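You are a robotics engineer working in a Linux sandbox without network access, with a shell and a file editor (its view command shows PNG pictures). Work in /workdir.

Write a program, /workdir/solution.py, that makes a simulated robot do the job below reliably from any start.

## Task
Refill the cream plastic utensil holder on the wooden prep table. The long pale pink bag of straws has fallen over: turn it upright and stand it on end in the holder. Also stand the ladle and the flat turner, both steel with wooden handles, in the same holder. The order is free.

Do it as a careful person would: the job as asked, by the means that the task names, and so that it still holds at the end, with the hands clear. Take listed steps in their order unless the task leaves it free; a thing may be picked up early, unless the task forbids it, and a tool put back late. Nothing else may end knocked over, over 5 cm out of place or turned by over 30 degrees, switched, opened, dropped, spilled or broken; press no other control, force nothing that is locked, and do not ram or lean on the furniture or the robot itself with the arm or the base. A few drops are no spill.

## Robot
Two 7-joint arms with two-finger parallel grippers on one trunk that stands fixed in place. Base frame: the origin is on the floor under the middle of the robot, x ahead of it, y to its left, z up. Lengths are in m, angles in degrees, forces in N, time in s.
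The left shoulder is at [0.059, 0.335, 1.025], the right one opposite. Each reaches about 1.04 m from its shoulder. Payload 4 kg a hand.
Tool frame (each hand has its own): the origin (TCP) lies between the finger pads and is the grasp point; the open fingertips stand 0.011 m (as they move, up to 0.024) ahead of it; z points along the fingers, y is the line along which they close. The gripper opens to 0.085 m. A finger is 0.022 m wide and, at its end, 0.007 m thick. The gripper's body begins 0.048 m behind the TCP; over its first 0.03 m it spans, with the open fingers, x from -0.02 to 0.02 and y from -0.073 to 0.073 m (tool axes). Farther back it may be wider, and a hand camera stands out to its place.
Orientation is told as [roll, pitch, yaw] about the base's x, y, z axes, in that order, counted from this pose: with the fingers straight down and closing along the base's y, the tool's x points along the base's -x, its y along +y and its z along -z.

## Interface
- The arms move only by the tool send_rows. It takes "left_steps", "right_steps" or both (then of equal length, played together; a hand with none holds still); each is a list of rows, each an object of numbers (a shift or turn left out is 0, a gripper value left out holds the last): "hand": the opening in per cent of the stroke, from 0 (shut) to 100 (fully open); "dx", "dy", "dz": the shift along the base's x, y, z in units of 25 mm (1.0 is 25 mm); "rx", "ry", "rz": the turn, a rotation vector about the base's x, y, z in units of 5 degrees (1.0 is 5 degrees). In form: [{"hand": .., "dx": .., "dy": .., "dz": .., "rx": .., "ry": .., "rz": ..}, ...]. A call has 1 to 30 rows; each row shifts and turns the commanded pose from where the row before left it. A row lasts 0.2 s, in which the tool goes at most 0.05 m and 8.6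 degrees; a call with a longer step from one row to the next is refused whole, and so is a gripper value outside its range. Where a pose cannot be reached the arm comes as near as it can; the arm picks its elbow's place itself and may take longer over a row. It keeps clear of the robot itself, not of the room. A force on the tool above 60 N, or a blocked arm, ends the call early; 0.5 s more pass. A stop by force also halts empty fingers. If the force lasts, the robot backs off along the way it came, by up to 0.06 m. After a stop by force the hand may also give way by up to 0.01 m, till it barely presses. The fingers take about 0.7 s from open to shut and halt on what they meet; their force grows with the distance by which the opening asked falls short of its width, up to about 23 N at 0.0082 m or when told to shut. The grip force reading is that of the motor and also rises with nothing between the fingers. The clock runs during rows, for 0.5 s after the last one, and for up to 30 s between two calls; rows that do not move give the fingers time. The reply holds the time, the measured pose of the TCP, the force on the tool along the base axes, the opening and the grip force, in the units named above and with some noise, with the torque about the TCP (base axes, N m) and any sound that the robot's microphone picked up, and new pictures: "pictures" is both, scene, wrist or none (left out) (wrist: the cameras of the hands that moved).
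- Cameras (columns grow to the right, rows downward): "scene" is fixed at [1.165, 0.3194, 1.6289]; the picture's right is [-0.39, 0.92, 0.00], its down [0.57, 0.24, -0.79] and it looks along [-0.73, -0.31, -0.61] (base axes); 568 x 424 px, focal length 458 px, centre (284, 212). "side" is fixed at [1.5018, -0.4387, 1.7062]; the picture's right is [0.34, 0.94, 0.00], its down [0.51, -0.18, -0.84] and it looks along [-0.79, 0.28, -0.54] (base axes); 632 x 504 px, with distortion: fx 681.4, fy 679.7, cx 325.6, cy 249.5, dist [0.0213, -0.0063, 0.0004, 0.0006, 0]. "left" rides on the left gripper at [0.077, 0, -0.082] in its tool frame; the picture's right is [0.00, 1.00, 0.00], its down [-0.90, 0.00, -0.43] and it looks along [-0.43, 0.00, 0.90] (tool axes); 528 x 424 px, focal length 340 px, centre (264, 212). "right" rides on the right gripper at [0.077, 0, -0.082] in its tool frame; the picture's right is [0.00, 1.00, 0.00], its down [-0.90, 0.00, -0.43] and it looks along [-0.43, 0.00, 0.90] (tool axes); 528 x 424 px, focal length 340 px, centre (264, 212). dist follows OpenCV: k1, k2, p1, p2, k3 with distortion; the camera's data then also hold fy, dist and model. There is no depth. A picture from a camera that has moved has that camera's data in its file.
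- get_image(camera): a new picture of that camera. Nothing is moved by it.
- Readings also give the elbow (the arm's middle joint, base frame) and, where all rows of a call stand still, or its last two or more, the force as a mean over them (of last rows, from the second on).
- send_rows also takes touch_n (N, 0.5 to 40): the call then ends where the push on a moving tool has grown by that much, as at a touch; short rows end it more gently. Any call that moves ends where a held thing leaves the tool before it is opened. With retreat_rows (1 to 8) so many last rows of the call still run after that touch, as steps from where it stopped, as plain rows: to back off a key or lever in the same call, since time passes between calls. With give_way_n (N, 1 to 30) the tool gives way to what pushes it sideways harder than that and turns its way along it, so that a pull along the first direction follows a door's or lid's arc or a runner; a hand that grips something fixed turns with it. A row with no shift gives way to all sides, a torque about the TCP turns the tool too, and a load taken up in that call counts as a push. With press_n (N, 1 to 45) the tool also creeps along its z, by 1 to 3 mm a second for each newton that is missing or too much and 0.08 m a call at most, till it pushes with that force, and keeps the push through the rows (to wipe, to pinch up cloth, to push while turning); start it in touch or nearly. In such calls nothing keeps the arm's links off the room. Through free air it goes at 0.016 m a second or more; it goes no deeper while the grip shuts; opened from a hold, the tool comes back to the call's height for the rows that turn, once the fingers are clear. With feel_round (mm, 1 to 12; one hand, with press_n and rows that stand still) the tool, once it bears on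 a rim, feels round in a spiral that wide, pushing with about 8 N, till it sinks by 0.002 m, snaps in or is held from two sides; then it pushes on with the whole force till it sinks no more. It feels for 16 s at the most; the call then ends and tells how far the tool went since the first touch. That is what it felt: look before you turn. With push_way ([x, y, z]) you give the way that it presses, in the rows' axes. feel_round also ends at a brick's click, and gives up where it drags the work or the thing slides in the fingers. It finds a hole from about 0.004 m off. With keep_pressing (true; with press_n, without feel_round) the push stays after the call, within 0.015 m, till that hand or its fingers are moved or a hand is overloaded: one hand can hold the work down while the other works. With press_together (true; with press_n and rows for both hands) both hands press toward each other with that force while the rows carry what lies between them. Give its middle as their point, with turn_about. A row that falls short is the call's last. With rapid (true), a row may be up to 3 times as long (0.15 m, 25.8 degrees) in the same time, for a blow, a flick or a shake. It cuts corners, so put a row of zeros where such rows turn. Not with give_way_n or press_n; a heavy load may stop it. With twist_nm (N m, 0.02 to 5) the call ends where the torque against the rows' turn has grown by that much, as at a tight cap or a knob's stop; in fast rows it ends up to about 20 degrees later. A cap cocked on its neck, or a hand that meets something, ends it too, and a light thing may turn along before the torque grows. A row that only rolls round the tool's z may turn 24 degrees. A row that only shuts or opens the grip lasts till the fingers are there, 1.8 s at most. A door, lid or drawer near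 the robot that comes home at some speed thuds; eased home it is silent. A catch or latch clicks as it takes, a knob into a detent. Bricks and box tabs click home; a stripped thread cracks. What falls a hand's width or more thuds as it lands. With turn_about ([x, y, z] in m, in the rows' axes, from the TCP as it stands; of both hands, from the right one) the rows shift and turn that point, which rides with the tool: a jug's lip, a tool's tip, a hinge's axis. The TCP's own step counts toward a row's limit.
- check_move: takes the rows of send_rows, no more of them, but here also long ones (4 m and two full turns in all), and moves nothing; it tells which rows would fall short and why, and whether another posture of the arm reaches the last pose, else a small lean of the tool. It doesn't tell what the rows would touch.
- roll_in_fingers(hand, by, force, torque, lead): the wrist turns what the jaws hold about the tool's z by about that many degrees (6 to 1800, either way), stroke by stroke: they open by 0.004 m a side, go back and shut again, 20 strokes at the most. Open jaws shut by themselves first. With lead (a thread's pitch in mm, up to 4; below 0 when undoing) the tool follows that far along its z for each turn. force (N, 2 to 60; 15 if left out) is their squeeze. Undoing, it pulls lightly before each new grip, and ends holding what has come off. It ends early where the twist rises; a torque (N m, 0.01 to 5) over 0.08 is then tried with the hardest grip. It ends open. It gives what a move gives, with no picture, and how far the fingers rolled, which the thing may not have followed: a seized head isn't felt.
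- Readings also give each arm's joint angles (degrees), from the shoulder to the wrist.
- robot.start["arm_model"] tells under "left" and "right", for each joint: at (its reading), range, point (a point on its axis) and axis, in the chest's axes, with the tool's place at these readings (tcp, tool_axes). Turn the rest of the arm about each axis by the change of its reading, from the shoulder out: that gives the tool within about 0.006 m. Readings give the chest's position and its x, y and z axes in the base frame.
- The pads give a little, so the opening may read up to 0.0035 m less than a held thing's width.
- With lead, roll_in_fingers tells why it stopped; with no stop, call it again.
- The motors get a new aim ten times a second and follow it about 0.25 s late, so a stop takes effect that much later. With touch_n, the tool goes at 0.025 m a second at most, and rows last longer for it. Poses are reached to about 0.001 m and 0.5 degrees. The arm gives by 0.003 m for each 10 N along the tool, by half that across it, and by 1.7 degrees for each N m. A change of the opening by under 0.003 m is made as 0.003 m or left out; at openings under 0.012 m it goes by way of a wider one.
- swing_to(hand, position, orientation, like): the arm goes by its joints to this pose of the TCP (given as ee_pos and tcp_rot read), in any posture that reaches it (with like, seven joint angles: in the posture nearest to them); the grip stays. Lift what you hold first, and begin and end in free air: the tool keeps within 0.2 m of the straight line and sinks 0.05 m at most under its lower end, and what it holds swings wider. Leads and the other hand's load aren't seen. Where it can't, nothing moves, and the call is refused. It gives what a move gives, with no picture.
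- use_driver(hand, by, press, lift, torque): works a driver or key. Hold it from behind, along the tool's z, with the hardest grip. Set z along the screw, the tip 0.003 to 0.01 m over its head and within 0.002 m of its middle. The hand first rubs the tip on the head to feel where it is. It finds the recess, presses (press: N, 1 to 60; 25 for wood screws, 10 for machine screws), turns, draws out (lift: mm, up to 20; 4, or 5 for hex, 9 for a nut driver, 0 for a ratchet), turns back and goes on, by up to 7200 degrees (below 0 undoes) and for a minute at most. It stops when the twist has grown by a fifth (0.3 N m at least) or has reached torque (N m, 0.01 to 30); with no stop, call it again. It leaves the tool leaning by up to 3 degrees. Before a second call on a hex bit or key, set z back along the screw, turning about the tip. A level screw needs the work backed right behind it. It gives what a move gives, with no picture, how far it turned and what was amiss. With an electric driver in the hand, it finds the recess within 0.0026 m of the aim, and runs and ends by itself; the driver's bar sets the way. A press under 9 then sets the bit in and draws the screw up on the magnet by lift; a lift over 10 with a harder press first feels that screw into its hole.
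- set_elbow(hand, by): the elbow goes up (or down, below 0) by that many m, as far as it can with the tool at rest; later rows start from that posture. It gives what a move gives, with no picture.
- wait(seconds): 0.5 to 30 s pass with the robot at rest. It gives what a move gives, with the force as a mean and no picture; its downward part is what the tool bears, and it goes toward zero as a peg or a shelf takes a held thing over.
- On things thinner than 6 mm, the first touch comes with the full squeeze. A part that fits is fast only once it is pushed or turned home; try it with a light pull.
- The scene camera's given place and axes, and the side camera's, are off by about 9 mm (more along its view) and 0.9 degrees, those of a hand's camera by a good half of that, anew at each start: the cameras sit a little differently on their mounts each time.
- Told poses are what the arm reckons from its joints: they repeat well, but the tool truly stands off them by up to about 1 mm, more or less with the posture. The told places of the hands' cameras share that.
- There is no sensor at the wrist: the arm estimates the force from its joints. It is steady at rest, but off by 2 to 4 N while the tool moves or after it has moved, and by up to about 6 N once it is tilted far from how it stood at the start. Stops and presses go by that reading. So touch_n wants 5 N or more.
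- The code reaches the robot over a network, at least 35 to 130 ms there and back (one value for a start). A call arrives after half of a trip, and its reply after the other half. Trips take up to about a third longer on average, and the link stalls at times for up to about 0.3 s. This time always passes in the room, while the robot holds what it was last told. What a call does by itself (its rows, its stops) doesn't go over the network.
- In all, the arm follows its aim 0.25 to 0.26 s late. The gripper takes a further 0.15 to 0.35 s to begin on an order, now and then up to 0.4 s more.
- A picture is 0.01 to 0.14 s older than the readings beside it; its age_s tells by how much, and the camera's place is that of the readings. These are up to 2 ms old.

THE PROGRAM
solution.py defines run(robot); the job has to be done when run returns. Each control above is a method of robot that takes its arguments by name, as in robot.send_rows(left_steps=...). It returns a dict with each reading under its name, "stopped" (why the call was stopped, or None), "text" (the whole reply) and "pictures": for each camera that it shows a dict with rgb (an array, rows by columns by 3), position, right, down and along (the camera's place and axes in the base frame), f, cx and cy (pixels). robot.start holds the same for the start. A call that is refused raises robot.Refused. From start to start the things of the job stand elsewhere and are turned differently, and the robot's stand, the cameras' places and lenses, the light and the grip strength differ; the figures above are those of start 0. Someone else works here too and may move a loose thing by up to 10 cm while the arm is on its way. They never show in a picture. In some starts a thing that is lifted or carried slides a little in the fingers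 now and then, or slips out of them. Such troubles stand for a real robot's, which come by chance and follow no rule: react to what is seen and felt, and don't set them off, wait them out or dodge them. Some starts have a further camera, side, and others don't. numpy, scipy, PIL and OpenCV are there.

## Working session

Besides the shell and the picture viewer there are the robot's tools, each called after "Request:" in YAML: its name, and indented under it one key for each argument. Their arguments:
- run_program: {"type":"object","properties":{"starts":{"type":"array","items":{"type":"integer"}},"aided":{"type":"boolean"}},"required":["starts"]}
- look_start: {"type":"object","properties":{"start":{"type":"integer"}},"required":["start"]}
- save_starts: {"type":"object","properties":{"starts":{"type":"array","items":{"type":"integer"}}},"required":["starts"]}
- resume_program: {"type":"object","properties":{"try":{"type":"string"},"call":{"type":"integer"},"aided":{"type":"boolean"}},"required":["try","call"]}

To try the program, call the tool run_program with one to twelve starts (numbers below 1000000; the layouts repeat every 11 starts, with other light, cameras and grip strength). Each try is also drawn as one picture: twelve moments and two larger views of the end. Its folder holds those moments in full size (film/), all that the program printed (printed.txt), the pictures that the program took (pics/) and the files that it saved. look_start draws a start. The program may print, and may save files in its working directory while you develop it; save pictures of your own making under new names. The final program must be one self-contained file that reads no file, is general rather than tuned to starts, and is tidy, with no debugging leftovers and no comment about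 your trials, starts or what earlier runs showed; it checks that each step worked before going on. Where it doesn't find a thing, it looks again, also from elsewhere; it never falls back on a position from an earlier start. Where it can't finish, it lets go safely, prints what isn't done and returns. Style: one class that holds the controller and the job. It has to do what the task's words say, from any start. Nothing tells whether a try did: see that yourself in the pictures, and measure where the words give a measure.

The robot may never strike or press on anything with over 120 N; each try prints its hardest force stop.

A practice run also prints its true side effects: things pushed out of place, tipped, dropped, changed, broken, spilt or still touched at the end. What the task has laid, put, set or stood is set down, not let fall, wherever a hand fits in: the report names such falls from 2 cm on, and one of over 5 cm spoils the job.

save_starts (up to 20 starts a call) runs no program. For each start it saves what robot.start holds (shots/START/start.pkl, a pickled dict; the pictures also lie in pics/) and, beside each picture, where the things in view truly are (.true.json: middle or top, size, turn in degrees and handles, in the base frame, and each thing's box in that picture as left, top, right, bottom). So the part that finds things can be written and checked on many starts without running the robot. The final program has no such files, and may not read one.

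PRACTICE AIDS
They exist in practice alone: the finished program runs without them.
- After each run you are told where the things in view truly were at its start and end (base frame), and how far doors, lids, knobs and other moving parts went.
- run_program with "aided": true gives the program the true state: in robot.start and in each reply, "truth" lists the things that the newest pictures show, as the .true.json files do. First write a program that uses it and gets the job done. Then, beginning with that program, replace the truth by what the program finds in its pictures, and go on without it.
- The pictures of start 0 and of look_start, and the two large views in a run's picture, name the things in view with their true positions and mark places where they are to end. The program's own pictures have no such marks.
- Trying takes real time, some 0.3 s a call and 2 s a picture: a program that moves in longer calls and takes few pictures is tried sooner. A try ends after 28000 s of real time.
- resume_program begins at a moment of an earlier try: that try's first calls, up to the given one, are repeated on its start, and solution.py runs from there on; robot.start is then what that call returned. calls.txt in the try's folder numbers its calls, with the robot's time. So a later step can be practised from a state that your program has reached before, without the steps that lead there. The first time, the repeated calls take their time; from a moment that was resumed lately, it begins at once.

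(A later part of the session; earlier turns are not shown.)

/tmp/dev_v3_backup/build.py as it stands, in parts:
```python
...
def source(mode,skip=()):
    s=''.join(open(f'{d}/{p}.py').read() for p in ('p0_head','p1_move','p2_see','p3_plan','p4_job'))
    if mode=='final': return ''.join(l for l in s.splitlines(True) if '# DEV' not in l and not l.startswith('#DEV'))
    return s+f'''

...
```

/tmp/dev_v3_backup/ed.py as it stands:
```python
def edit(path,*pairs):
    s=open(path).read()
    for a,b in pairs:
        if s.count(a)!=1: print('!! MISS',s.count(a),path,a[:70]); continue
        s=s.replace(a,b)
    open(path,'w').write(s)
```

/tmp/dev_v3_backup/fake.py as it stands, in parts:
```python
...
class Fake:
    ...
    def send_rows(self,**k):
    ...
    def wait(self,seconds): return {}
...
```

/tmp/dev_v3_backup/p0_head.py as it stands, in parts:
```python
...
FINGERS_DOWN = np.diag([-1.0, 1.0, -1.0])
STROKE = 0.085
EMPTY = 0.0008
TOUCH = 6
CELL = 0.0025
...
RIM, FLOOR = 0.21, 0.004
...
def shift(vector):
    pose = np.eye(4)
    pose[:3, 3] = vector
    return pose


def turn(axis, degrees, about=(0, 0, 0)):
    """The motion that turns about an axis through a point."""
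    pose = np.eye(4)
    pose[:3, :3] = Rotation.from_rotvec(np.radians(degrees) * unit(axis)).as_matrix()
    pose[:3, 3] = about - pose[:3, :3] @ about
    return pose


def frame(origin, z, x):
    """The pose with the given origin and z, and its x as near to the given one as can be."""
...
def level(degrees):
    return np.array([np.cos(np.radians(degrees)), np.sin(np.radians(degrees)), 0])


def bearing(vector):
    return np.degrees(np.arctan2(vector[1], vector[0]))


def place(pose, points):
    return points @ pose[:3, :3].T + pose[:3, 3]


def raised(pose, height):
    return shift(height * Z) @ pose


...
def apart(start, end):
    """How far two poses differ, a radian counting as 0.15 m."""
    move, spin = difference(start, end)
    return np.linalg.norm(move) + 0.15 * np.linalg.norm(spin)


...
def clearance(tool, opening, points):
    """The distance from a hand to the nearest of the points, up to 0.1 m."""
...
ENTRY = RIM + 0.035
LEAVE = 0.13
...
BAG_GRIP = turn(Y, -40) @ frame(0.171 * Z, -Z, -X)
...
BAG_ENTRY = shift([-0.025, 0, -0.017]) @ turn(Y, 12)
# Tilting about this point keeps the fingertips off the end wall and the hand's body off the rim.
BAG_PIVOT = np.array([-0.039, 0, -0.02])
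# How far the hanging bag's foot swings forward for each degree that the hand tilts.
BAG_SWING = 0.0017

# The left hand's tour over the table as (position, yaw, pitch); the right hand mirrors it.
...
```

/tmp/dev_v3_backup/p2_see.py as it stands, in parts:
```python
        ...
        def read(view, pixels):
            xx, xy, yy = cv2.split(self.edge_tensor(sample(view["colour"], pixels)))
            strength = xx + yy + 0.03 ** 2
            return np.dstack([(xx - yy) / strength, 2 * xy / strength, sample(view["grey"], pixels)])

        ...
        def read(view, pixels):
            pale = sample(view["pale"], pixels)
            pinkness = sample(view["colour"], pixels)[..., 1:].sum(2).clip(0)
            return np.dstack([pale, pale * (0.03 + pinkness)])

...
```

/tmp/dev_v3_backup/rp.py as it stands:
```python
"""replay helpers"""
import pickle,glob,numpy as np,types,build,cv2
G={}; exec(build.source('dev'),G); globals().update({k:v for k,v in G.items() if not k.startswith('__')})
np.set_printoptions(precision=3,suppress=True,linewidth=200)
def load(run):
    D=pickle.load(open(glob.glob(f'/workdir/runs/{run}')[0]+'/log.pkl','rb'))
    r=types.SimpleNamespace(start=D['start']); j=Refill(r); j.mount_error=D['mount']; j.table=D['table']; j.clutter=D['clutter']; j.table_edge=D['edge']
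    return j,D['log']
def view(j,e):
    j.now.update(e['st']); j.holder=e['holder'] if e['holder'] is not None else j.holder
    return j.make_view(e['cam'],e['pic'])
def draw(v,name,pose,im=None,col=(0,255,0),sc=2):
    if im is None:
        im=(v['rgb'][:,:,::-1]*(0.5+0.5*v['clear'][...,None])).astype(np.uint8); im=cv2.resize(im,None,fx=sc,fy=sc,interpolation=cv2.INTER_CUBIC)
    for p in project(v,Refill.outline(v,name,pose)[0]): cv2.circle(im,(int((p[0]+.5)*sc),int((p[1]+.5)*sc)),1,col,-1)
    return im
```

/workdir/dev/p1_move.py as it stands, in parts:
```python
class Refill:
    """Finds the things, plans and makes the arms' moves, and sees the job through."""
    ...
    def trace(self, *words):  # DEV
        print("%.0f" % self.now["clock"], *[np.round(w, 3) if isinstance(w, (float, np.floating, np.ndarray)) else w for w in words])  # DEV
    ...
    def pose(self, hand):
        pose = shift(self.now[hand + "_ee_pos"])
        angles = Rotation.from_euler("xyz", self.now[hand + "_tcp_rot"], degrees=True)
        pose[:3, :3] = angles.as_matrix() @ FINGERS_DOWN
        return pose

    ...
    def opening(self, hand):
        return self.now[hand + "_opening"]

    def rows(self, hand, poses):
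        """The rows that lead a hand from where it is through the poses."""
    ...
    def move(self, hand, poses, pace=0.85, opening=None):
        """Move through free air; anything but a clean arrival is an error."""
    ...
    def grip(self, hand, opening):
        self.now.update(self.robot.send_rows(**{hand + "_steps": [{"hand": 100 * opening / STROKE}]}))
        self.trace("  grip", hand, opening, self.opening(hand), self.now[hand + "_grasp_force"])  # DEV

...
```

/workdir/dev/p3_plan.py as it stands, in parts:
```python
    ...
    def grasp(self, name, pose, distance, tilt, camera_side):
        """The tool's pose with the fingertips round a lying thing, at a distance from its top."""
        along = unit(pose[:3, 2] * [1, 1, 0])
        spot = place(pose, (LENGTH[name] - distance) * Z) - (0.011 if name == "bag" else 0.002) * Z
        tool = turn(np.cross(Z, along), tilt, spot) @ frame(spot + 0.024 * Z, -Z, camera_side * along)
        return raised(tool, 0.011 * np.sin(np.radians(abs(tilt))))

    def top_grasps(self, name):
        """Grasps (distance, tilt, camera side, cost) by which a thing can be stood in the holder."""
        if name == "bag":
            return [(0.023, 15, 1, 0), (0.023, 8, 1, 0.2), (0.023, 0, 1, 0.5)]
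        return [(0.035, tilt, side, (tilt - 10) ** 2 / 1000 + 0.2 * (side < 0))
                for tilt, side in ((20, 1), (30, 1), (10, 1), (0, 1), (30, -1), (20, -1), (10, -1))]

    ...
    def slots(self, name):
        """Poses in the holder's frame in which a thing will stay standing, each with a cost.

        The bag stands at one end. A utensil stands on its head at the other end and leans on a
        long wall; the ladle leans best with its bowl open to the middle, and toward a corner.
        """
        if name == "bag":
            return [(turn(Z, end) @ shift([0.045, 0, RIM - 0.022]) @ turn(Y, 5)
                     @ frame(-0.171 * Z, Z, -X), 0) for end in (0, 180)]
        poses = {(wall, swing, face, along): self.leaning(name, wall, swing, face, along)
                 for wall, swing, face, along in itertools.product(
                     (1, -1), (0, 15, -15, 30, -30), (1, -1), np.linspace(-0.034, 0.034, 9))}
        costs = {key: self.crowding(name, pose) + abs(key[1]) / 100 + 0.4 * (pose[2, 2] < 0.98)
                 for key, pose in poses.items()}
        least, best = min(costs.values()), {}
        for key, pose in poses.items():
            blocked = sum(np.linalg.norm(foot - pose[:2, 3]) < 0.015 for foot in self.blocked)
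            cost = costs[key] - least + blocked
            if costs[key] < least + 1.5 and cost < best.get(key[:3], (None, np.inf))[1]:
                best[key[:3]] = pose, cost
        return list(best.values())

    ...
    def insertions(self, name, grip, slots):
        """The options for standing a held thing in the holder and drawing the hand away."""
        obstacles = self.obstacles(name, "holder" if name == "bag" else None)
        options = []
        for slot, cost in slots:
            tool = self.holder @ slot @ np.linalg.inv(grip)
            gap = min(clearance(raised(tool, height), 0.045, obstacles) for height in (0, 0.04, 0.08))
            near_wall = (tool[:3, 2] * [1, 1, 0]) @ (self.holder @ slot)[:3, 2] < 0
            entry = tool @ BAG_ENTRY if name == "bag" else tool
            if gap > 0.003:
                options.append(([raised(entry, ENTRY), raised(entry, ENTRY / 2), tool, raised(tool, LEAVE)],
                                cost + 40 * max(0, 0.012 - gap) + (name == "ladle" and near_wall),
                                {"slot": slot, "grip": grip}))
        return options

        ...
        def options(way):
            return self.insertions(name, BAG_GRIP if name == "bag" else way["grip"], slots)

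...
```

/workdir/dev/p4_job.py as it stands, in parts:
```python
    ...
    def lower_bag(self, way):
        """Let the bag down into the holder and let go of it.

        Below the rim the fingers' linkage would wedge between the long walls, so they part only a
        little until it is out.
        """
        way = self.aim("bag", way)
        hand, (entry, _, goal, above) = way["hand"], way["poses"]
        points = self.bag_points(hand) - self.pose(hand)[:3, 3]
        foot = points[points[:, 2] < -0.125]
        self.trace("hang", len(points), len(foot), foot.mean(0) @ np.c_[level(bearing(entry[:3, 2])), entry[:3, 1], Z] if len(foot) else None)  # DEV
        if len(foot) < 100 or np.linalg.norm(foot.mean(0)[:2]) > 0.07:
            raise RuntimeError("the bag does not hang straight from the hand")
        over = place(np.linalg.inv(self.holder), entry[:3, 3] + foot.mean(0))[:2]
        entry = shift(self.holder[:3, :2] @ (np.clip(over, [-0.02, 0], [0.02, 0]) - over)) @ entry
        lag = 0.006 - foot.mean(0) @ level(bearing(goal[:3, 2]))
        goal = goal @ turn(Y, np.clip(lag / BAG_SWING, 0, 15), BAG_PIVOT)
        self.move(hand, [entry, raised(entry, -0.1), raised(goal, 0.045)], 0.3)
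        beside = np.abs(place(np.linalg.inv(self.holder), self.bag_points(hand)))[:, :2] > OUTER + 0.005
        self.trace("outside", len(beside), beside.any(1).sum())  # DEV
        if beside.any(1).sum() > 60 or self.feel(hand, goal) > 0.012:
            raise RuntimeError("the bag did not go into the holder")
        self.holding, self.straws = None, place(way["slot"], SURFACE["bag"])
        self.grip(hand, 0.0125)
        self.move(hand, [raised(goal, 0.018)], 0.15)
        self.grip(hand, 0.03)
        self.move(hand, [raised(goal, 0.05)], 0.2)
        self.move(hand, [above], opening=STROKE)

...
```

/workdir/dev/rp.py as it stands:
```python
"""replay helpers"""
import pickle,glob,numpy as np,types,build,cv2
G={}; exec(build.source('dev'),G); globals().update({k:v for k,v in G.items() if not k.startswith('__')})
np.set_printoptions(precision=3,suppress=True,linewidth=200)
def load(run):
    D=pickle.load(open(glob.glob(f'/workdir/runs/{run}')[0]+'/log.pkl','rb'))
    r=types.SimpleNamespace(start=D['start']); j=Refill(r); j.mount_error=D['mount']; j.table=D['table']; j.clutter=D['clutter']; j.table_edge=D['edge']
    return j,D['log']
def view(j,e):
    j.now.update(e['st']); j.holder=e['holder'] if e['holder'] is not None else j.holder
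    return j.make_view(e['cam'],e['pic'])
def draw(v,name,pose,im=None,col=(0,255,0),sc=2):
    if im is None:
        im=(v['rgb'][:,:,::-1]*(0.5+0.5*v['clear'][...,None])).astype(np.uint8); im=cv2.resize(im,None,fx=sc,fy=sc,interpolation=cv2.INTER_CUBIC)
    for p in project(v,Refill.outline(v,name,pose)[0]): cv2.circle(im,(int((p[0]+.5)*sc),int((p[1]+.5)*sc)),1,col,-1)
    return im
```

View /workdir/dev/m.png

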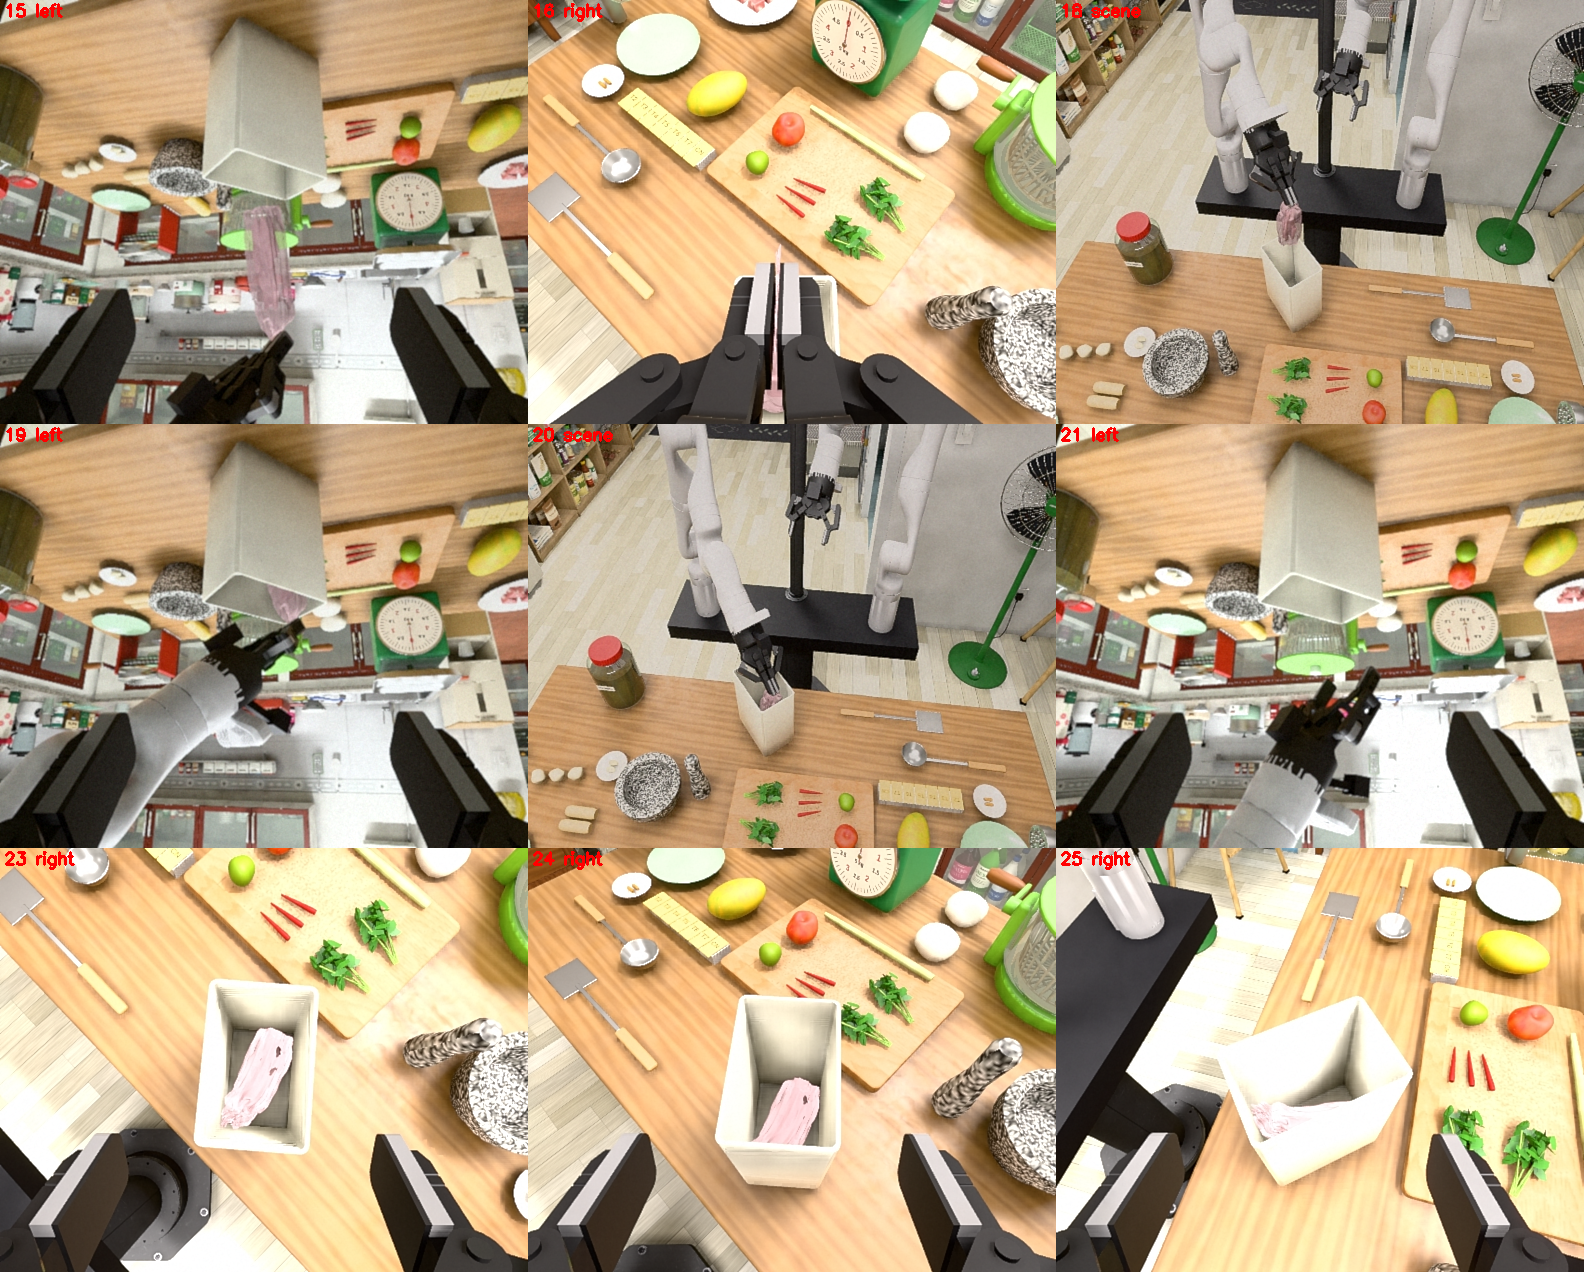

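```bash
cd /workdir/dev; cat bagstat.py; python3 - <<'E'
from rp import *
j,L=load('017_start16')
for i in (14,15,19,21):
    for t in L[i]['truth']:
        if t['name']=='straw bag': print(i,t)
E
```

```text
import sys,glob,re,pickle,numpy as np
for run in sys.argv[1:]:
  for d in sorted(glob.glob(f'/workdir/runs/{run}'),key=lambda d:(len(d),d)):
    t=open(d+'/trace.txt').read().splitlines(); out=[]
    k=[i for i,l in enumerate(t) if ' hang ' in l]
    if not k: continue
    k=k[-1]; way=[l for l in t[:k] if ' way ' in l and '(' in l][-1]; gr=[l for l in t[:k] if ' grip ' in l][-1].split()[-2:]
    L=pickle.load(open(d+'/log.pkl','rb'))['log']; H=None; res=[]; clock=float(t[k].split()[0])
    for e in L:
        T={x['name']:x for x in e['truth'] or []}; H=T.get('utensil holder',H)
        if 'straw bag' in T and H and e['st']['clock']>clock+8 and e['by'] in('look_into_holder','put_in'):
            a=np.radians(H['yaw']); R=np.array([[np.cos(a),np.sin(a),0],[-np.sin(a),np.cos(a),0],[0,0,1]]); b=T['straw bag']
            c=R@(np.array(b['centre'])-[*H['centre'][:2],.784]); C=np.array([R@(np.array(p)-[*H['centre'][:2],.784]) for p in b['corners']])*[np.sign(c[0]),1,1]
            res.append(f"cx{abs(c[0])*1000:.0f} cz{c[2]*1000:.0f} minx{C[:,0].min()*1000:.0f} top{(b['top_z']-.784)*1000:.0f}")
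    print(d.split('/')[-1],way.split()[2][0],re.search(r'\(.*\)',way).group(0),*gr,re.search(r'\[.*?\]',t[k]).group(0),'|',res[:1],res[-1:])
14 {'name': 'straw bag', 'centre': [0.526, -0.31, 0.795], 'size': [0.06, 0.034, 0.19], 'yaw': 169.0, 'tilt': 92, 'foot_top_z': [0.773, 0.818]}
15 {'name': 'straw bag', 'centre': [0.547, -0.018, 1.131], 'corners': [[0.512, -0.03, 1.046], [0.554, -0.048, 1.093], [0.579, 0.003, 1.203], [0.516, 0.0, 1.083]], 'top_z': 1.213}
19 {'name': 'straw bag', 'centre': [0.57, 0.0, 0.943], 'corners': [[0.53, 0.009, 0.869], [0.559, -0.036, 0.855], [0.594, -0.013, 0.97], [0.575, 0.03, 0.983]], 'top_z': 1.026}
21 {'name': 'straw bag', 'centre': [0.53, -0.028, 0.816], 'corners': [[0.463, -0.037, 0.846], [0.485, -0.059, 0.827], [0.618, -0.021, 0.802], [0.595, 0.025, 0.802]], 'top_z': 0.871}
```

```bash
cd /workdir/dev; cat > bag2.py <<'E'
import sys,glob,re,pickle,numpy as np
from scipy.spatial.transform import Rotation as R
FD=np.diag([-1.,1,-1])
for run in sys.argv[1:]:
  for d in sorted(glob.glob(f'/workdir/runs/{run}'),key=lambda d:(d.split('_')[0],len(d),d)):
    try: t=open(d+'/trace.txt').read().splitlines(); L=pickle.load(open(d+'/log.pkl','rb'))['log']
    except Exception: continue
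    k=[i for i,l in enumerate(t) if ' hang ' in l]
    if not k: continue
    k=k[-1]; way=[l for l in t[:k] if ' way ' in l and '(' in l][-1]; hand=way.split()[2]
    bp=[e for e in L if e['by']=='bag_points' and e['cam']!='scene'][-2:]; out=[]
    for e in bp:
        b={x['name']:x for x in e['truth'] or []}.get('straw bag'); 
        if not b: out.append('-'); continue
        M=R.from_euler('xyz',e['st'][hand+'_tcp_rot'],degrees=True).as_matrix()@FD; z=M[:,2]; h=z*[1,1,0]/np.hypot(*z[:2]); y=M[:,1]
        o=np.array(b['centre'])-e['st'][hand+'_ee_pos']
        out.append(f"tilt{np.degrees(np.arccos(-z[2])):.0f} c[{o@h*1000:.0f} {o@y*1000:.0f} {o[2]*1000:.0f}]")
    H=None; res=[]; clock=float(t[k].split()[0])
    for e in L:
        T={x['name']:x for x in e['truth'] or []}; H=T.get('utensil holder',H)
        if 'straw bag' in T and H and e['st']['clock']>clock+8 and e['by'] in('look_into_holder','put_in'):
            a=np.radians(H['yaw']); Q=np.array([[np.cos(a),np.sin(a),0],[-np.sin(a),np.cos(a),0],[0,0,1]]); b=T['straw bag']
            c=Q@(np.array(b['centre'])-[*H['centre'][:2],.784]); C=np.array([Q@(np.array(p)-[*H['centre'][:2],.784]) for p in b['corners']])*[np.sign(c[0]),1,1]
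            res.append(f"cx{abs(c[0])*1000:.0f} cy{c[1]*1000:.0f} cz{c[2]*1000:.0f} minx{C[:,0].min()*1000:.0f}")
    print(d.split('/')[-1][1:].replace('_start','/'),re.search(r'\(.*\)',way).group(0).split(',')[1],'meas',(np.array(re.search(r'\[(.*?)\]',t[k]).group(1).split(),float)*1000).astype(int),'|',*out,'|',*res[:1])
E
python3 bag2.py '011*' '016*' '017*'
```

```text
11/0  15 meas [ -18  -16 -152] | | cx42 cy13 cz85 minx1
11/1  15 meas [ -37   14 -150] | | cx43 cy11 cz84 minx7
11/2  15 meas [ -27   -9 -160] | | cx44 cy-5 cz78 minx3
11/3  15 meas [   3   -3 -154] | | cx43 cy-1 cz87 minx5
11/4  15 meas [  -2   -1 -157] | | cx51 cy-13 cz85 minx30
11/8  0 meas [ -35    5 -148] | | cx38 cy4 cz77 minx-11
11/9  0 meas [ -29    7 -149] | | cx39 cy2 cz80 minx-4
11/10  0 meas [ -47   -4 -144] | | cx38 cy4 cz76 minx-10
11/18  15 meas [  -6   -5 -155] | | cx49 cy2 cz86 minx28
16/0  15 meas [  13   -4 -151] | tilt47 c[19 4 -93] tilt35 c[5 -1 -99] | cx51 cy13 cz85 minx34
16/1  0 meas [ -14   -4 -150] | tilt47 c[-3 -3 -84] tilt35 c[-13 0 -83] | cx47 cy12 cz84 minx26
16/6  0 meas [ -25    2 -158] | tilt47 c[-5 1 -84] tilt35 c[-14 1 -83] | cx38 cy-1 cz80 minx-7
16/16  0 meas [ -29  -13 -147] | tilt47 c[-3 -3 -81] tilt35 c[-11 -1 -81] | cx40 cy-4 cz81 minx-2
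16/901  0 meas [ -18    6 -155] | tilt47 c[1 1 -87] tilt35 c[-6 -2 -88] | cx44 cy6 cz85 minx13
16/904  0 meas [ -24    2 -148] | tilt47 c[-12 2 -82] tilt36 c[-18 2 -81] | cx37 cy0 cz79 minx-10
16/905  15 meas [   0  -11 -155] | tilt47 c[7 -4 -90] tilt35 c[-0 -4 -93] | cx47 cy-9 cz80 minx13
16/910  0 meas [  -8   -5 -150] | tilt47 c[-1 -3 -88] tilt35 c[-7 -2 -90] | cx43 cy4 cz84 minx10
16/911  0 meas [  -6   -3 -150] | tilt47 c[3 -3 -89] tilt35 c[-5 -2 -90] | cx42 cy4 cz83 minx10
16/917  15 meas [  20    0 -164] | tilt47 c[20 1 -109] tilt35 c[7 6 -109] | cx51 cy-14 cz86 minx31
16/920  15 meas [   6  -12 -152] | tilt47 c[13 -2 -91] tilt35 c[5 4 -98] | cx49 cy8 cz84 minx38
17/0  15 meas [ -12  -14 -151] | tilt47 c[-1 -3 -87] tilt45 c[1 -3 -88] | cx48 cy-1 cz86 minx22
17/1  15 meas [  -2    0 -152] | tilt47 c[6 -2 -91] tilt40 c[-5 4 -92] | cx49 cy1 cz87 minx21
17/4  15 meas [   4    1 -158] | tilt47 c[9 1 -100] tilt37 c[-1 2 -102] | cx42 cy6 cz87 minx3
17/6  0 meas [ -23    2 -159] | tilt47 c[-3 2 -87] tilt50 c[-8 3 -86] | cx43 cy-2 cz84 minx9
17/16  0 meas [ -31  -16 -148] | tilt47 c[-8 -3 -81] tilt50 c[-7 -2 -81] | cx13 cy-8 cz32 minx-71
17/901  0 meas [ -16   -6 -153] | tilt47 c[3 -5 -87] tilt48 c[-2 -5 -86] | cx43 cy-1 cz84 minx12
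17/904  8 meas [ -18    2 -149] | tilt47 c[-6 1 -83] tilt49 c[-6 4 -83] | cx51 cy9 cz85 minx40
17/905  15 meas [   8  -16 -155] | tilt47 c[9 -7 -90] tilt35 c[0 -5 -91] | cx52 cy18 cz87 minx34
17/910  0 meas [  -8    2 -148] | tilt47 c[-3 -1 -83] tilt43 c[-7 1 -83] | cx44 cy3 cz85 minx14
17/911  8 meas [  -3   -4 -150] | tilt47 c[4 -3 -89] tilt41 c[-1 -1 -90] | cx44 cy1 cz85 minx6
17/917  15 meas [   9   11 -156] | tilt47 c[10 4 -96] tilt35 c[4 -0 -98] | cx50 cy11 cz86 minx38
17/920  15 meas [  -9  -19 -154] | tilt47 c[3 -6 -90] tilt44 c[1 -5 -91] | cx47 cy-12 cz81 minx18
```

```bash
cd /workdir; sed -n 38,70p runs/017_start16/calls.txt | cut -c1-160; grep -n "moved right" runs/017_start16/trace.txt | sed -n 1,14p | cut -c1-150
```

```text
38 53.2 s send_rows
39 54.5 s send_rows
40 55.8 s send_rows
41 55.9 s check_move
42 58.5 s send_rows
43 58.7 s check_move
44 61.9 s send_rows
45 63.4 s wait
46 63.5 s get_image
47 63.7 s get_image
48 63.8 s check_move
49 64.0 s get_image
50 64.2 s get_image
51 64.3 s check_move
52 68.2 s send_rows
53 68.4 s get_image
54 68.5 s get_image
55 71.2 s send_rows
56 72.3 s send_rows
57 72.4 s check_move
58 73.9 s send_rows
59 75.3 s send_rows
60 75.5 s check_move
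61 77.3 s send_rows
62 77.4 s check_move
63 79.6 s send_rows
64 79.7 s get_image
65 79.9 s get_image
66 80.3 s check_move
67 81.9 s send_rows
68 82.1 s get_image
69 82.4 s check_move
70 84.1 s send_rows
10:41   moved right [ 0.537 -0.244  1.058] [ 30.  26.  33.  74. -14.  84.  81.] 0.085
12:43   moved right [ 0.538 -0.241  0.928] [ 31.  32.  32.  90. -18.  63.  84.] 0.085
14:44   moved right [ 0.539 -0.24   0.853] [ 29.  38.  28.  95. -22.  53.  87.] 0.085
21:58   moved right [ 0.538 -0.241  1.058] [ 31.  26.  34.  74. -14.  85.  81.] 0.001
22:62   moved right [ 0.556 -0.016  1.212] [ 55.   7.  32.  88. -23.  43.  27.] 0.001
25:68   moved right [0.577 0.003 1.024] [ 32.  19.   5. 111. -86.  11.  93.] 0.001
29:74   moved right [0.576 0.002 0.998] [  34.   22.    8.  113. -107.   14.  114.] 0.013
31:77   moved right [0.577 0.002 1.029] [ 31.  18.   4. 110. -79.  12.  87.] 0.03
32:80   moved right [0.579 0.003 1.098] [ 52.  20.  33.  86. -28.  46.  30.] 0.085
```

```bash
cd /workdir; cp solution.py dev/sol_v3_dev.py; cat > solution.py <<'E'
import numpy as np, cv2
def run(robot):
    ims=[]
    def see(tag):
        r=robot.get_image(camera='left'); s=robot.get_image(camera='scene')
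        b=[t for t in (r.get('truth') or [])+(s.get('truth') or []) if t['name']=='straw bag']
        print(tag,r.get('clock'),b[0] if b else None)
        ims.append(np.hstack([r['pictures']['left']['rgb'][100:330,150:420][::-1,::-1],s['pictures']['scene']['rgb'][130:360,120:330]]))
    see('start')
    robot.send_rows(right_steps=[{'hand':100*.0125/.085}]); see('open12')
    robot.wait(seconds=0.6); see('wait')
    robot.send_rows(right_steps=[{'dz':.24}]*3+[{}]); see('up18')
    robot.send_rows(right_steps=[{'hand':100*.03/.085}]); see('open30')
    robot.send_rows(right_steps=[{'dz':.32}]*4+[{}]); see('up50')
    robot.wait(seconds=1); see('wait')
    robot.wait(seconds=2); see('wait')
    cv2.imwrite('seq.png',cv2.resize(np.vstack([np.hstack(ims[i:i+2]) for i in range(0,8,2)])[:,:,::-1],None,fx=1.5,fy=1.5))
E
```

```text
(no output)
```

Request:
resume_program:
  try: "017_start16"
  call: 55
  aided: true

```text
start 16: the program ran to its end; ended at 85 s after 23 calls; force stops 0; side effects: none; picture: runs/018_start16/film.png
truly, at the start (base frame, m): ladle middle [0.588, 0.501, 0.793], turned -91.0 degrees; turner middle [0.47, 0.34, 0.784], turned 90.0 degrees; straw bag middle [0.526, -0.31, 0.795], turned 169.0 degrees; utensil holder middle [0.545, -0.025, 0.885], turned -139.0 degrees
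truly, at the end (base frame, m): ladle middle [0.588, 0.501, 0.793], turned -91.0 degrees; utensil box top [0.545, -0.025, 0.784], turned -139.0 degrees; turner middle [0.47, 0.34, 0.784], turned 90.0 degrees; straw bag middle [0.53, -0.028, 0.816]; utensil holder middle [0.545, -0.025, 0.885], turned -139.0 degrees; basil bunch middle [0.74, 0.0, 0.816], turned 100.0 degrees; chilli middle [0.72, 0.12, 0.807], turned 90.0 degrees; stone pestle middle [0.74, -0.165, 0.865], turned 90.0 degrees; chilli middle [0.745, 0.12, 0.807], turned 98.0 degrees; chilli middle [0.77, 0.12, 0.807], turned 106.0 degrees; basil bunch middle [0.82, 0.0, 0.816], turned 75.0 degrees; lime middle [0.74, 0.21, 0.822], turned 90.0 degrees; wooden board middle [0.8, 0.1, 0.791], turned 90.0 degrees; tomato middle [0.82, 0.21, 0.827], turned 90.0 degrees; morning pill box sunday lid middle [0.691, 0.31, 0.804], turned to -0.0 degrees (shut 0.0, open 110.0); lemongrass stalk middle [0.9, 0.1, 0.81], turned 92.0 degrees
truly, parts that move: morning pill box friday lid turns from 0 (shut) to 110 (open) degrees: -0 at the start, -0 to -0 on the way, -0 at the end; morning pill box thursday lid turns from 0 (shut) to 110 (open) degrees: -0 at the start, -0 to -0 on the way, -0 at the end; morning pill box saturday lid turns from 0 (shut) to 110 (open) degrees: -0 at the start, -0 to -0 on the way, -0 at the end; morning pill box sunday lid turns from 0 (shut) to 110 (open) degrees: -0 at the start, -0 to -0 on the way, -0 at the end; morning pill box wednesday lid turns from 0 (shut) to 110 (open) degrees: -0 at the start, -0 to -0 on the way, -0 at the end; morning pill box tuesday lid turns from 0 (shut) to 110 (open) degrees: -0 at the start, -0 to -0 on the way, -0 at the end
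start None {'name': 'straw bag', 'centre': [0.569, 0.0, 0.899], 'corners': [[0.545, -0.024, 0.812], [0.58, -0.029, 0.847], [0.598, 0.02, 0.971], [0.541, 0.02, 0.85]], 'top_z': 0.981}
open12 None {'name': 'straw bag', 'centre': [0.586, 0.006, 0.879], 'corners': [[0.557, 0.015, 0.864], [0.605, -0.022, 0.842], [0.619, -0.009, 0.814], [0.574, 0.033, 0.919]], 'top_z': 0.979}
wait None {'name': 'straw bag', 'centre': [0.586, 0.006, 0.879], 'corners': [[0.558, 0.016, 0.864], [0.605, -0.022, 0.842], [0.619, -0.009, 0.814], [0.575, 0.033, 0.919]], 'top_z': 0.979}
up18 None {'name': 'straw bag', 'centre': [0.588, 0.006, 0.897], 'corners': [[0.56, 0.017, 0.881], [0.607, -0.024, 0.807], [0.621, -0.011, 0.833], [0.576, 0.033, 0.937]], 'top_z': 0.997}
open30 None {'name': 'straw bag', 'centre': [0.527, -0.023, 0.847], 'corners': [[0.463, -0.037, 0.891], [0.478, -0.055, 0.883], [0.608, -0.018, 0.799], [0.591, 0.022, 0.795]], 'top_z': 0.915}
up50 None {'name': 'straw bag', 'centre': [0.53, -0.028, 0.816], 'corners': [[0.463, -0.037, 0.846], [0.482, -0.058, 0.825], [0.618, -0.021, 0.802], [0.595, 0.025, 0.803]], 'top_z': 0.872}
wait None {'name': 'straw bag', 'centre': [0.53, -0.028, 0.816], 'corners': [[0.463, -0.037, 0.846], [0.482, -0.058, 0.825], [0.618, -0.021, 0.802], [0.595, 0.025, 0.803]], 'top_z': 0.872}
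wait None {'name': 'straw bag', 'centre': [0.53, -0.028, 0.816], 'corners': [[0.463, -0.037, 0.846], [0.482, -0.058, 0.825], [0.618, -0.021, 0.802], [0.595, 0.025, 0.803]], 'top_z': 0.872}
```

View /workdir/runs/018_start16/seq.png

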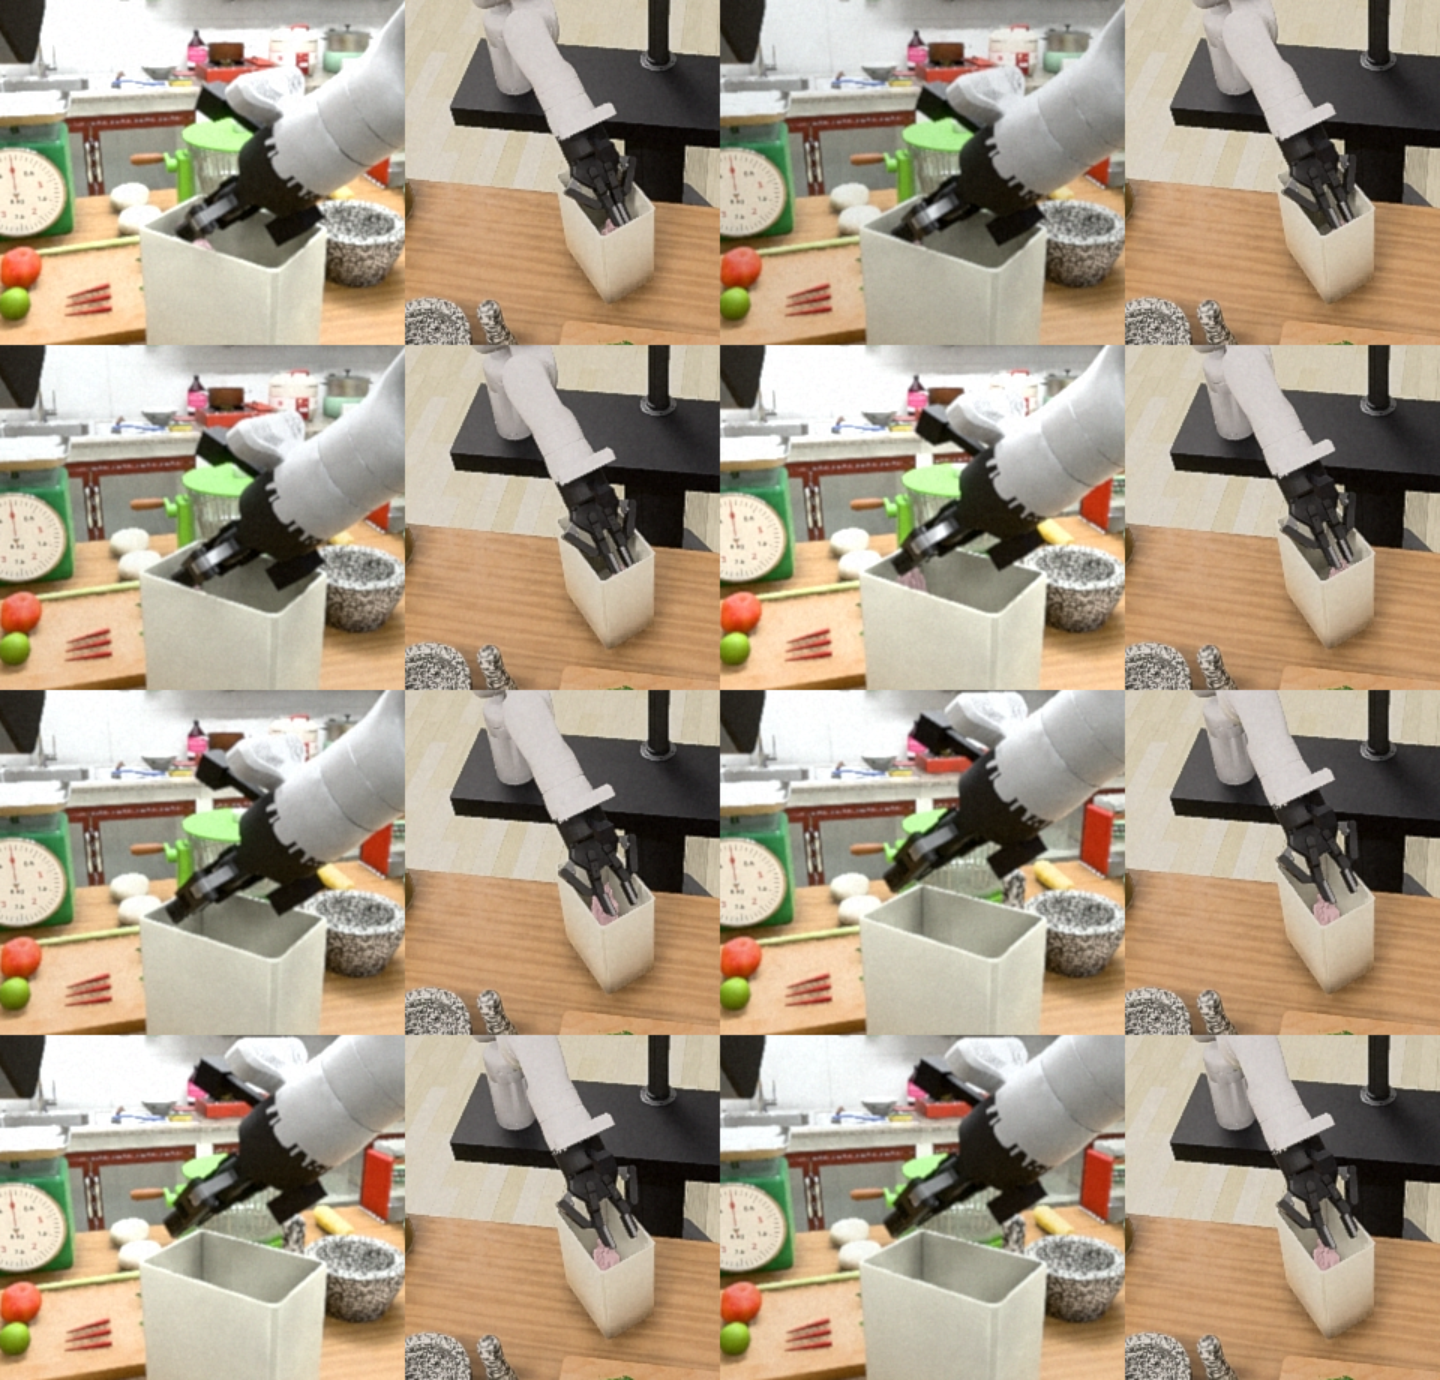

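```bash
cd /workdir; cp dev/sol_v3_dev.py solution.py; cd dev; cat > bag3.py <<'E'
import sys,glob,re,pickle,numpy as np
from scipy.spatial.transform import Rotation as R
FD=np.diag([-1.,1,-1]); rows=[]
for run in sys.argv[1:]:
  for d in sorted(glob.glob(f'/workdir/runs/{run}')):
    try: t=open(d+'/trace.txt').read().splitlines(); L=pickle.load(open(d+'/log.pkl','rb'))['log']
    except Exception: continue
    idx=[i for i,e in enumerate(L) if e['by']=='bag_points' and e['cam']!='scene' and e['st'][('left' if e['cam']=='right' else 'right')+'_ee_pos'][2]>1.15]
    for i in idx:
        e=L[i]; hand='left' if e['cam']=='right' else 'right'
        la=[x for x in L[:i] if x['by']=='look_again'][-1]
        b0={x['name']:x for x in la['truth'] or []}.get('straw bag'); b={x['name']:x for x in e['truth'] or []}.get('straw bag')
        if not b or not b0: continue
        M0=R.from_euler('xyz',la['st'][hand+'_tcp_rot'],degrees=True).as_matrix()@FD
        tip=np.array(la['st'][hand+'_ee_pos'])+M0[:,2]*.024; al=M0[:,0]*[1,1,0]; al/=np.linalg.norm(al)
        M=R.from_euler('xyz',e['st'][hand+'_tcp_rot'],degrees=True).as_matrix()@FD; z=M[:,2]; h=z*[1,1,0]/np.hypot(*z[:2]); o=np.array(b['centre'])-e['st'][hand+'_ee_pos']
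        rows.append((round(np.degrees(np.arccos(-M0[2,2]))),round((tip-b0['centre'])@al*1000),round((tip-b0['centre'])@M0[:,1]*1000),round(o@h*1000),round(o[2]*1000),'moved' if 'corners' in b0 else '',d.split('/')[-1]))
for r in sorted(rows): print(*r)
E
python3 bag3.py '016*' '017*'
```

```text
0 70 -2 -3 -81  016_start16
0 71 -2 -3 -84  016_start1
0 71 -2 -3 -83  017_start910
0 71 -1 -8 -81  017_start16
0 72 -2 -1 -88  016_start910
0 72 -2 3 -87  017_start901
0 72 -1 1 -87  016_start901
0 72 0 3 -89  016_start911
0 74 -2 -3 -87  017_start6
0 75 -2 -5 -84  016_start6
0 80 0 -12 -82 moved 016_start904
8 71 0 4 -89  017_start911
8 72 -2 -1 -86  017_start1
8 78 2 -6 -83 moved 017_start904
15 71 -1 -1 -87  017_start0
15 72 -1 13 -91  016_start920
15 72 -1 19 -93  016_start0
15 74 -1 9 -90  017_start905
15 74 0 3 -90  017_start920
15 74 0 7 -90  016_start905
15 77 -3 6 -91 moved 017_start1
15 80 0 10 -96 moved 017_start917
15 80 0 20 -109 moved 016_start917
15 81 -1 9 -100 moved 017_start4
```

```bash
cd /workdir/dev; python3 - <<'E'
from ed import edit
edit('p0_head.py',('''# Tilting about this point keeps the fingertips off the end wall and the hand's body off the rim.
BAG_PIVOT = np.array([-0.039, 0, -0.02])
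# How far the hanging bag's foot swings forward for each degree that the hand tilts.
BAG_SWING = 0.0017
''','''# The hand lets go of the bag with its fingers straight down, their tips where they were before.
BAG_EXIT = turn(Y, -35, TIPS)
# How far the bag's foot should hang behind the hand, and swings forward with each degree of tilt.
BAG_LAG, BAG_SWING = 0.012, 0.0017
'''),('''STROKE = 0.085
''','''STROKE = 0.085
TIPS = 0.024 * Z
'''))
edit('p3_plan.py',('''frame(spot + 0.024 * Z, -Z''','''frame(spot + TIPS, -Z'''),
('''[(0.023, 15, 1, 0), (0.023, 8, 1, 0.2), (0.023, 0, 1, 0.5)]''','''[(0.023, 15, 1, 0), (0.021, 8, 1, 0.2), (0.019, 0, 1, 0.5)]'''),
('''shift([0.045, 0, RIM - 0.022])''','''shift([0.0435, 0, RIM - 0.022])'''),
('''            gap = min(clearance(raised(tool, height), 0.045, obstacles) for height in (0, 0.04, 0.08))
            near_wall = (tool[:3, 2] * [1, 1, 0]) @ (self.holder @ slot)[:3, 2] < 0
            entry = tool @ BAG_ENTRY if name == "bag" else tool
            if gap > 0.003:
                options.append(([raised(entry, ENTRY), raised(entry, ENTRY / 2), tool, raised(tool, LEAVE)],
''','''            entry, last = (tool @ BAG_ENTRY, tool @ BAG_EXIT) if name == "bag" else (tool, tool)
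            gap = min(clearance(pose, 0.045, obstacles) for pose in (tool, raised(tool, 0.04), raised(last, 0.08)))
            near_wall = (tool[:3, 2] * [1, 1, 0]) @ (self.holder @ slot)[:3, 2] < 0
            if gap > 0.003:
                options.append(([raised(entry, ENTRY), raised(entry, ENTRY / 2), tool, raised(last, LEAVE)],
'''))
edit('p4_job.py',('''        Below the rim the fingers' linkage would wedge between the long walls, so they part only a
        little until it is out.
''','''        The hand's tilt is set so that the bag leans toward the end wall. Below the rim the fingers'
        linkage would wedge between the long walls, so they part only a little until the hand has
        turned upright, which takes the linkage out without lifting the bag.
'''),('''        lag = 0.006 - foot.mean(0) @ level(bearing(goal[:3, 2]))
        goal = goal @ turn(Y, np.clip(lag / BAG_SWING, 0, 15), BAG_PIVOT)
''','''        lag = -foot.mean(0) @ level(bearing(goal[:3, 2]))
        tilt = np.clip((lag - BAG_LAG) / BAG_SWING, -15, 6)
        goal = raised(goal @ turn(Y, tilt, TIPS), 0.001 * max(0, tilt))
'''),('''        self.move(hand, [raised(goal, 0.018)], 0.15)
        self.grip(hand, 0.03)
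        self.move(hand, [raised(goal, 0.05)], 0.2)
''','''        self.move(hand, [raised(above, -LEAVE)], 0.4)
        self.grip(hand, 0.04)
        self.move(hand, [raised(above, 0.05 - LEAVE)], 0.2)
'''))
E
cat > exp_bag.py <<'E'
"""exp_bag.py RUN -> solution.py that runs lower_bag from the moment before aim; prints the call to resume from"""
import sys,build,pickle,re
run=sys.argv[1]
D=pickle.load(open(f'/workdir/runs/{run}/log.pkl','rb')); L=D['log']
i=[k for k,e in enumerate(L) if e['by']=='bag_points' and e['cam']!='scene'][-2]; e=L[i]; hand='left' if e['cam']=='right' else 'right'
calls=[l.split() for l in open(f'/workdir/runs/{run}/calls.txt') if l.split() and l.split()[0].isdigit()]
c=[int(x[0]) for x in calls if x[3]=='wait' and float(x[1])<=e['st']['clock']+0.2][-1]-1
st={k:v for k,v in D['start'].items() if k not in('pictures','truth')}
blob=pickle.dumps(dict(start=st,mount=D['mount'],table=D['table'],clutter=D['clutter'],edge=D['edge'],holder=e['holder'],hand=hand,H=[t for x in L for t in x['truth'] or [] if t['name']=='utensil holder'][0]))
src=build.source('dev')+f'''
def dev_run(robot):
    import pickle,builtins,types
    D=pickle.loads({blob!r}); now=dict(robot.start)
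    class R:
        start=dict(D['start']); Refused=robot.Refused
        def __getattr__(s,k): return getattr(robot,k)
    j=Refill(R()); j.now.update({{k:v for k,v in now.items()}}); j.mount_error=D['mount']; j.table=D['table']; j.clutter=D['clutter']; j.table_edge=D['edge']; j.holder=D['holder']; hand=D['hand']
    j.trace=lambda *w: builtins.print(*[np.round(x,3) if isinstance(x,(float,np.ndarray)) else x for x in w]) if w[0] in('hang','stopped','short') else None
    slot=min((s for s,_ in j.slots('bag')),key=lambda s:apart(j.pose(hand),raised(j.holder@s@np.linalg.inv(BAG_GRIP)@BAG_ENTRY,ENTRY)))
    F=frame(np.array([*D['H']['centre'][:2],.784]),Z,level(D['H']['yaw']))
    if F[:3,0]@(j.pose(hand)[:3,2])<0: F=F@turn(Z,180)
    Fi=np.linalg.inv(F); ims=[]
    def see(tag):
        s=robot.get_image(camera='scene'); b=[t for t in s.get('truth') or [] if t['name']=='straw bag']; h=[t for t in s.get('truth') or [] if t['name']=='utensil holder']
        if not b: b=[t for t in robot.get_image(camera=hand).get('truth') or [] if t['name']=='straw bag']
        mm=lambda p:np.rint(1000*place(Fi,np.array(p))).astype(int).tolist()
        builtins.print(tag,'tips',mm(place(j.pose(hand),TIPS)),'tilt',round(np.degrees(np.arccos(min(1,-j.pose(hand)[2,2])))),'op',round(j.opening(hand)*1000),*(['c',mm(b[0]['centre']),'x',min(mm(p)[0] for p in b[0]['corners']),max(mm(p)[0] for p in b[0]['corners']),'top',round(1000*(b[0]['top_z']-.784))] if b else []),*(['H',mm(h[0]['centre'])[:2]] if h else []))
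    def wrap(n):
        f=getattr(j,n)
        def g(*a,**k):
            r=f(*a,**k)
            if j.pose(hand)[2,3]<1.01 or j.holding is None: see(n)
            return r
        setattr(j,n,g)
    for n in('move','feel','grip'): wrap(n)
    j.holding=('bag',hand)
    {sys.argv[2] if len(sys.argv)>2 else 'pass'}
    j.lower_bag(dict(hand=hand,slot=slot,grip=BAG_GRIP)); robot.wait(seconds=1); see('end')
'''
open('/workdir/solution.py','w').write(src); print(run,'call',c)
E
python3 exp_bag.py 017_start16
```

```text
017_start16 call 44
```

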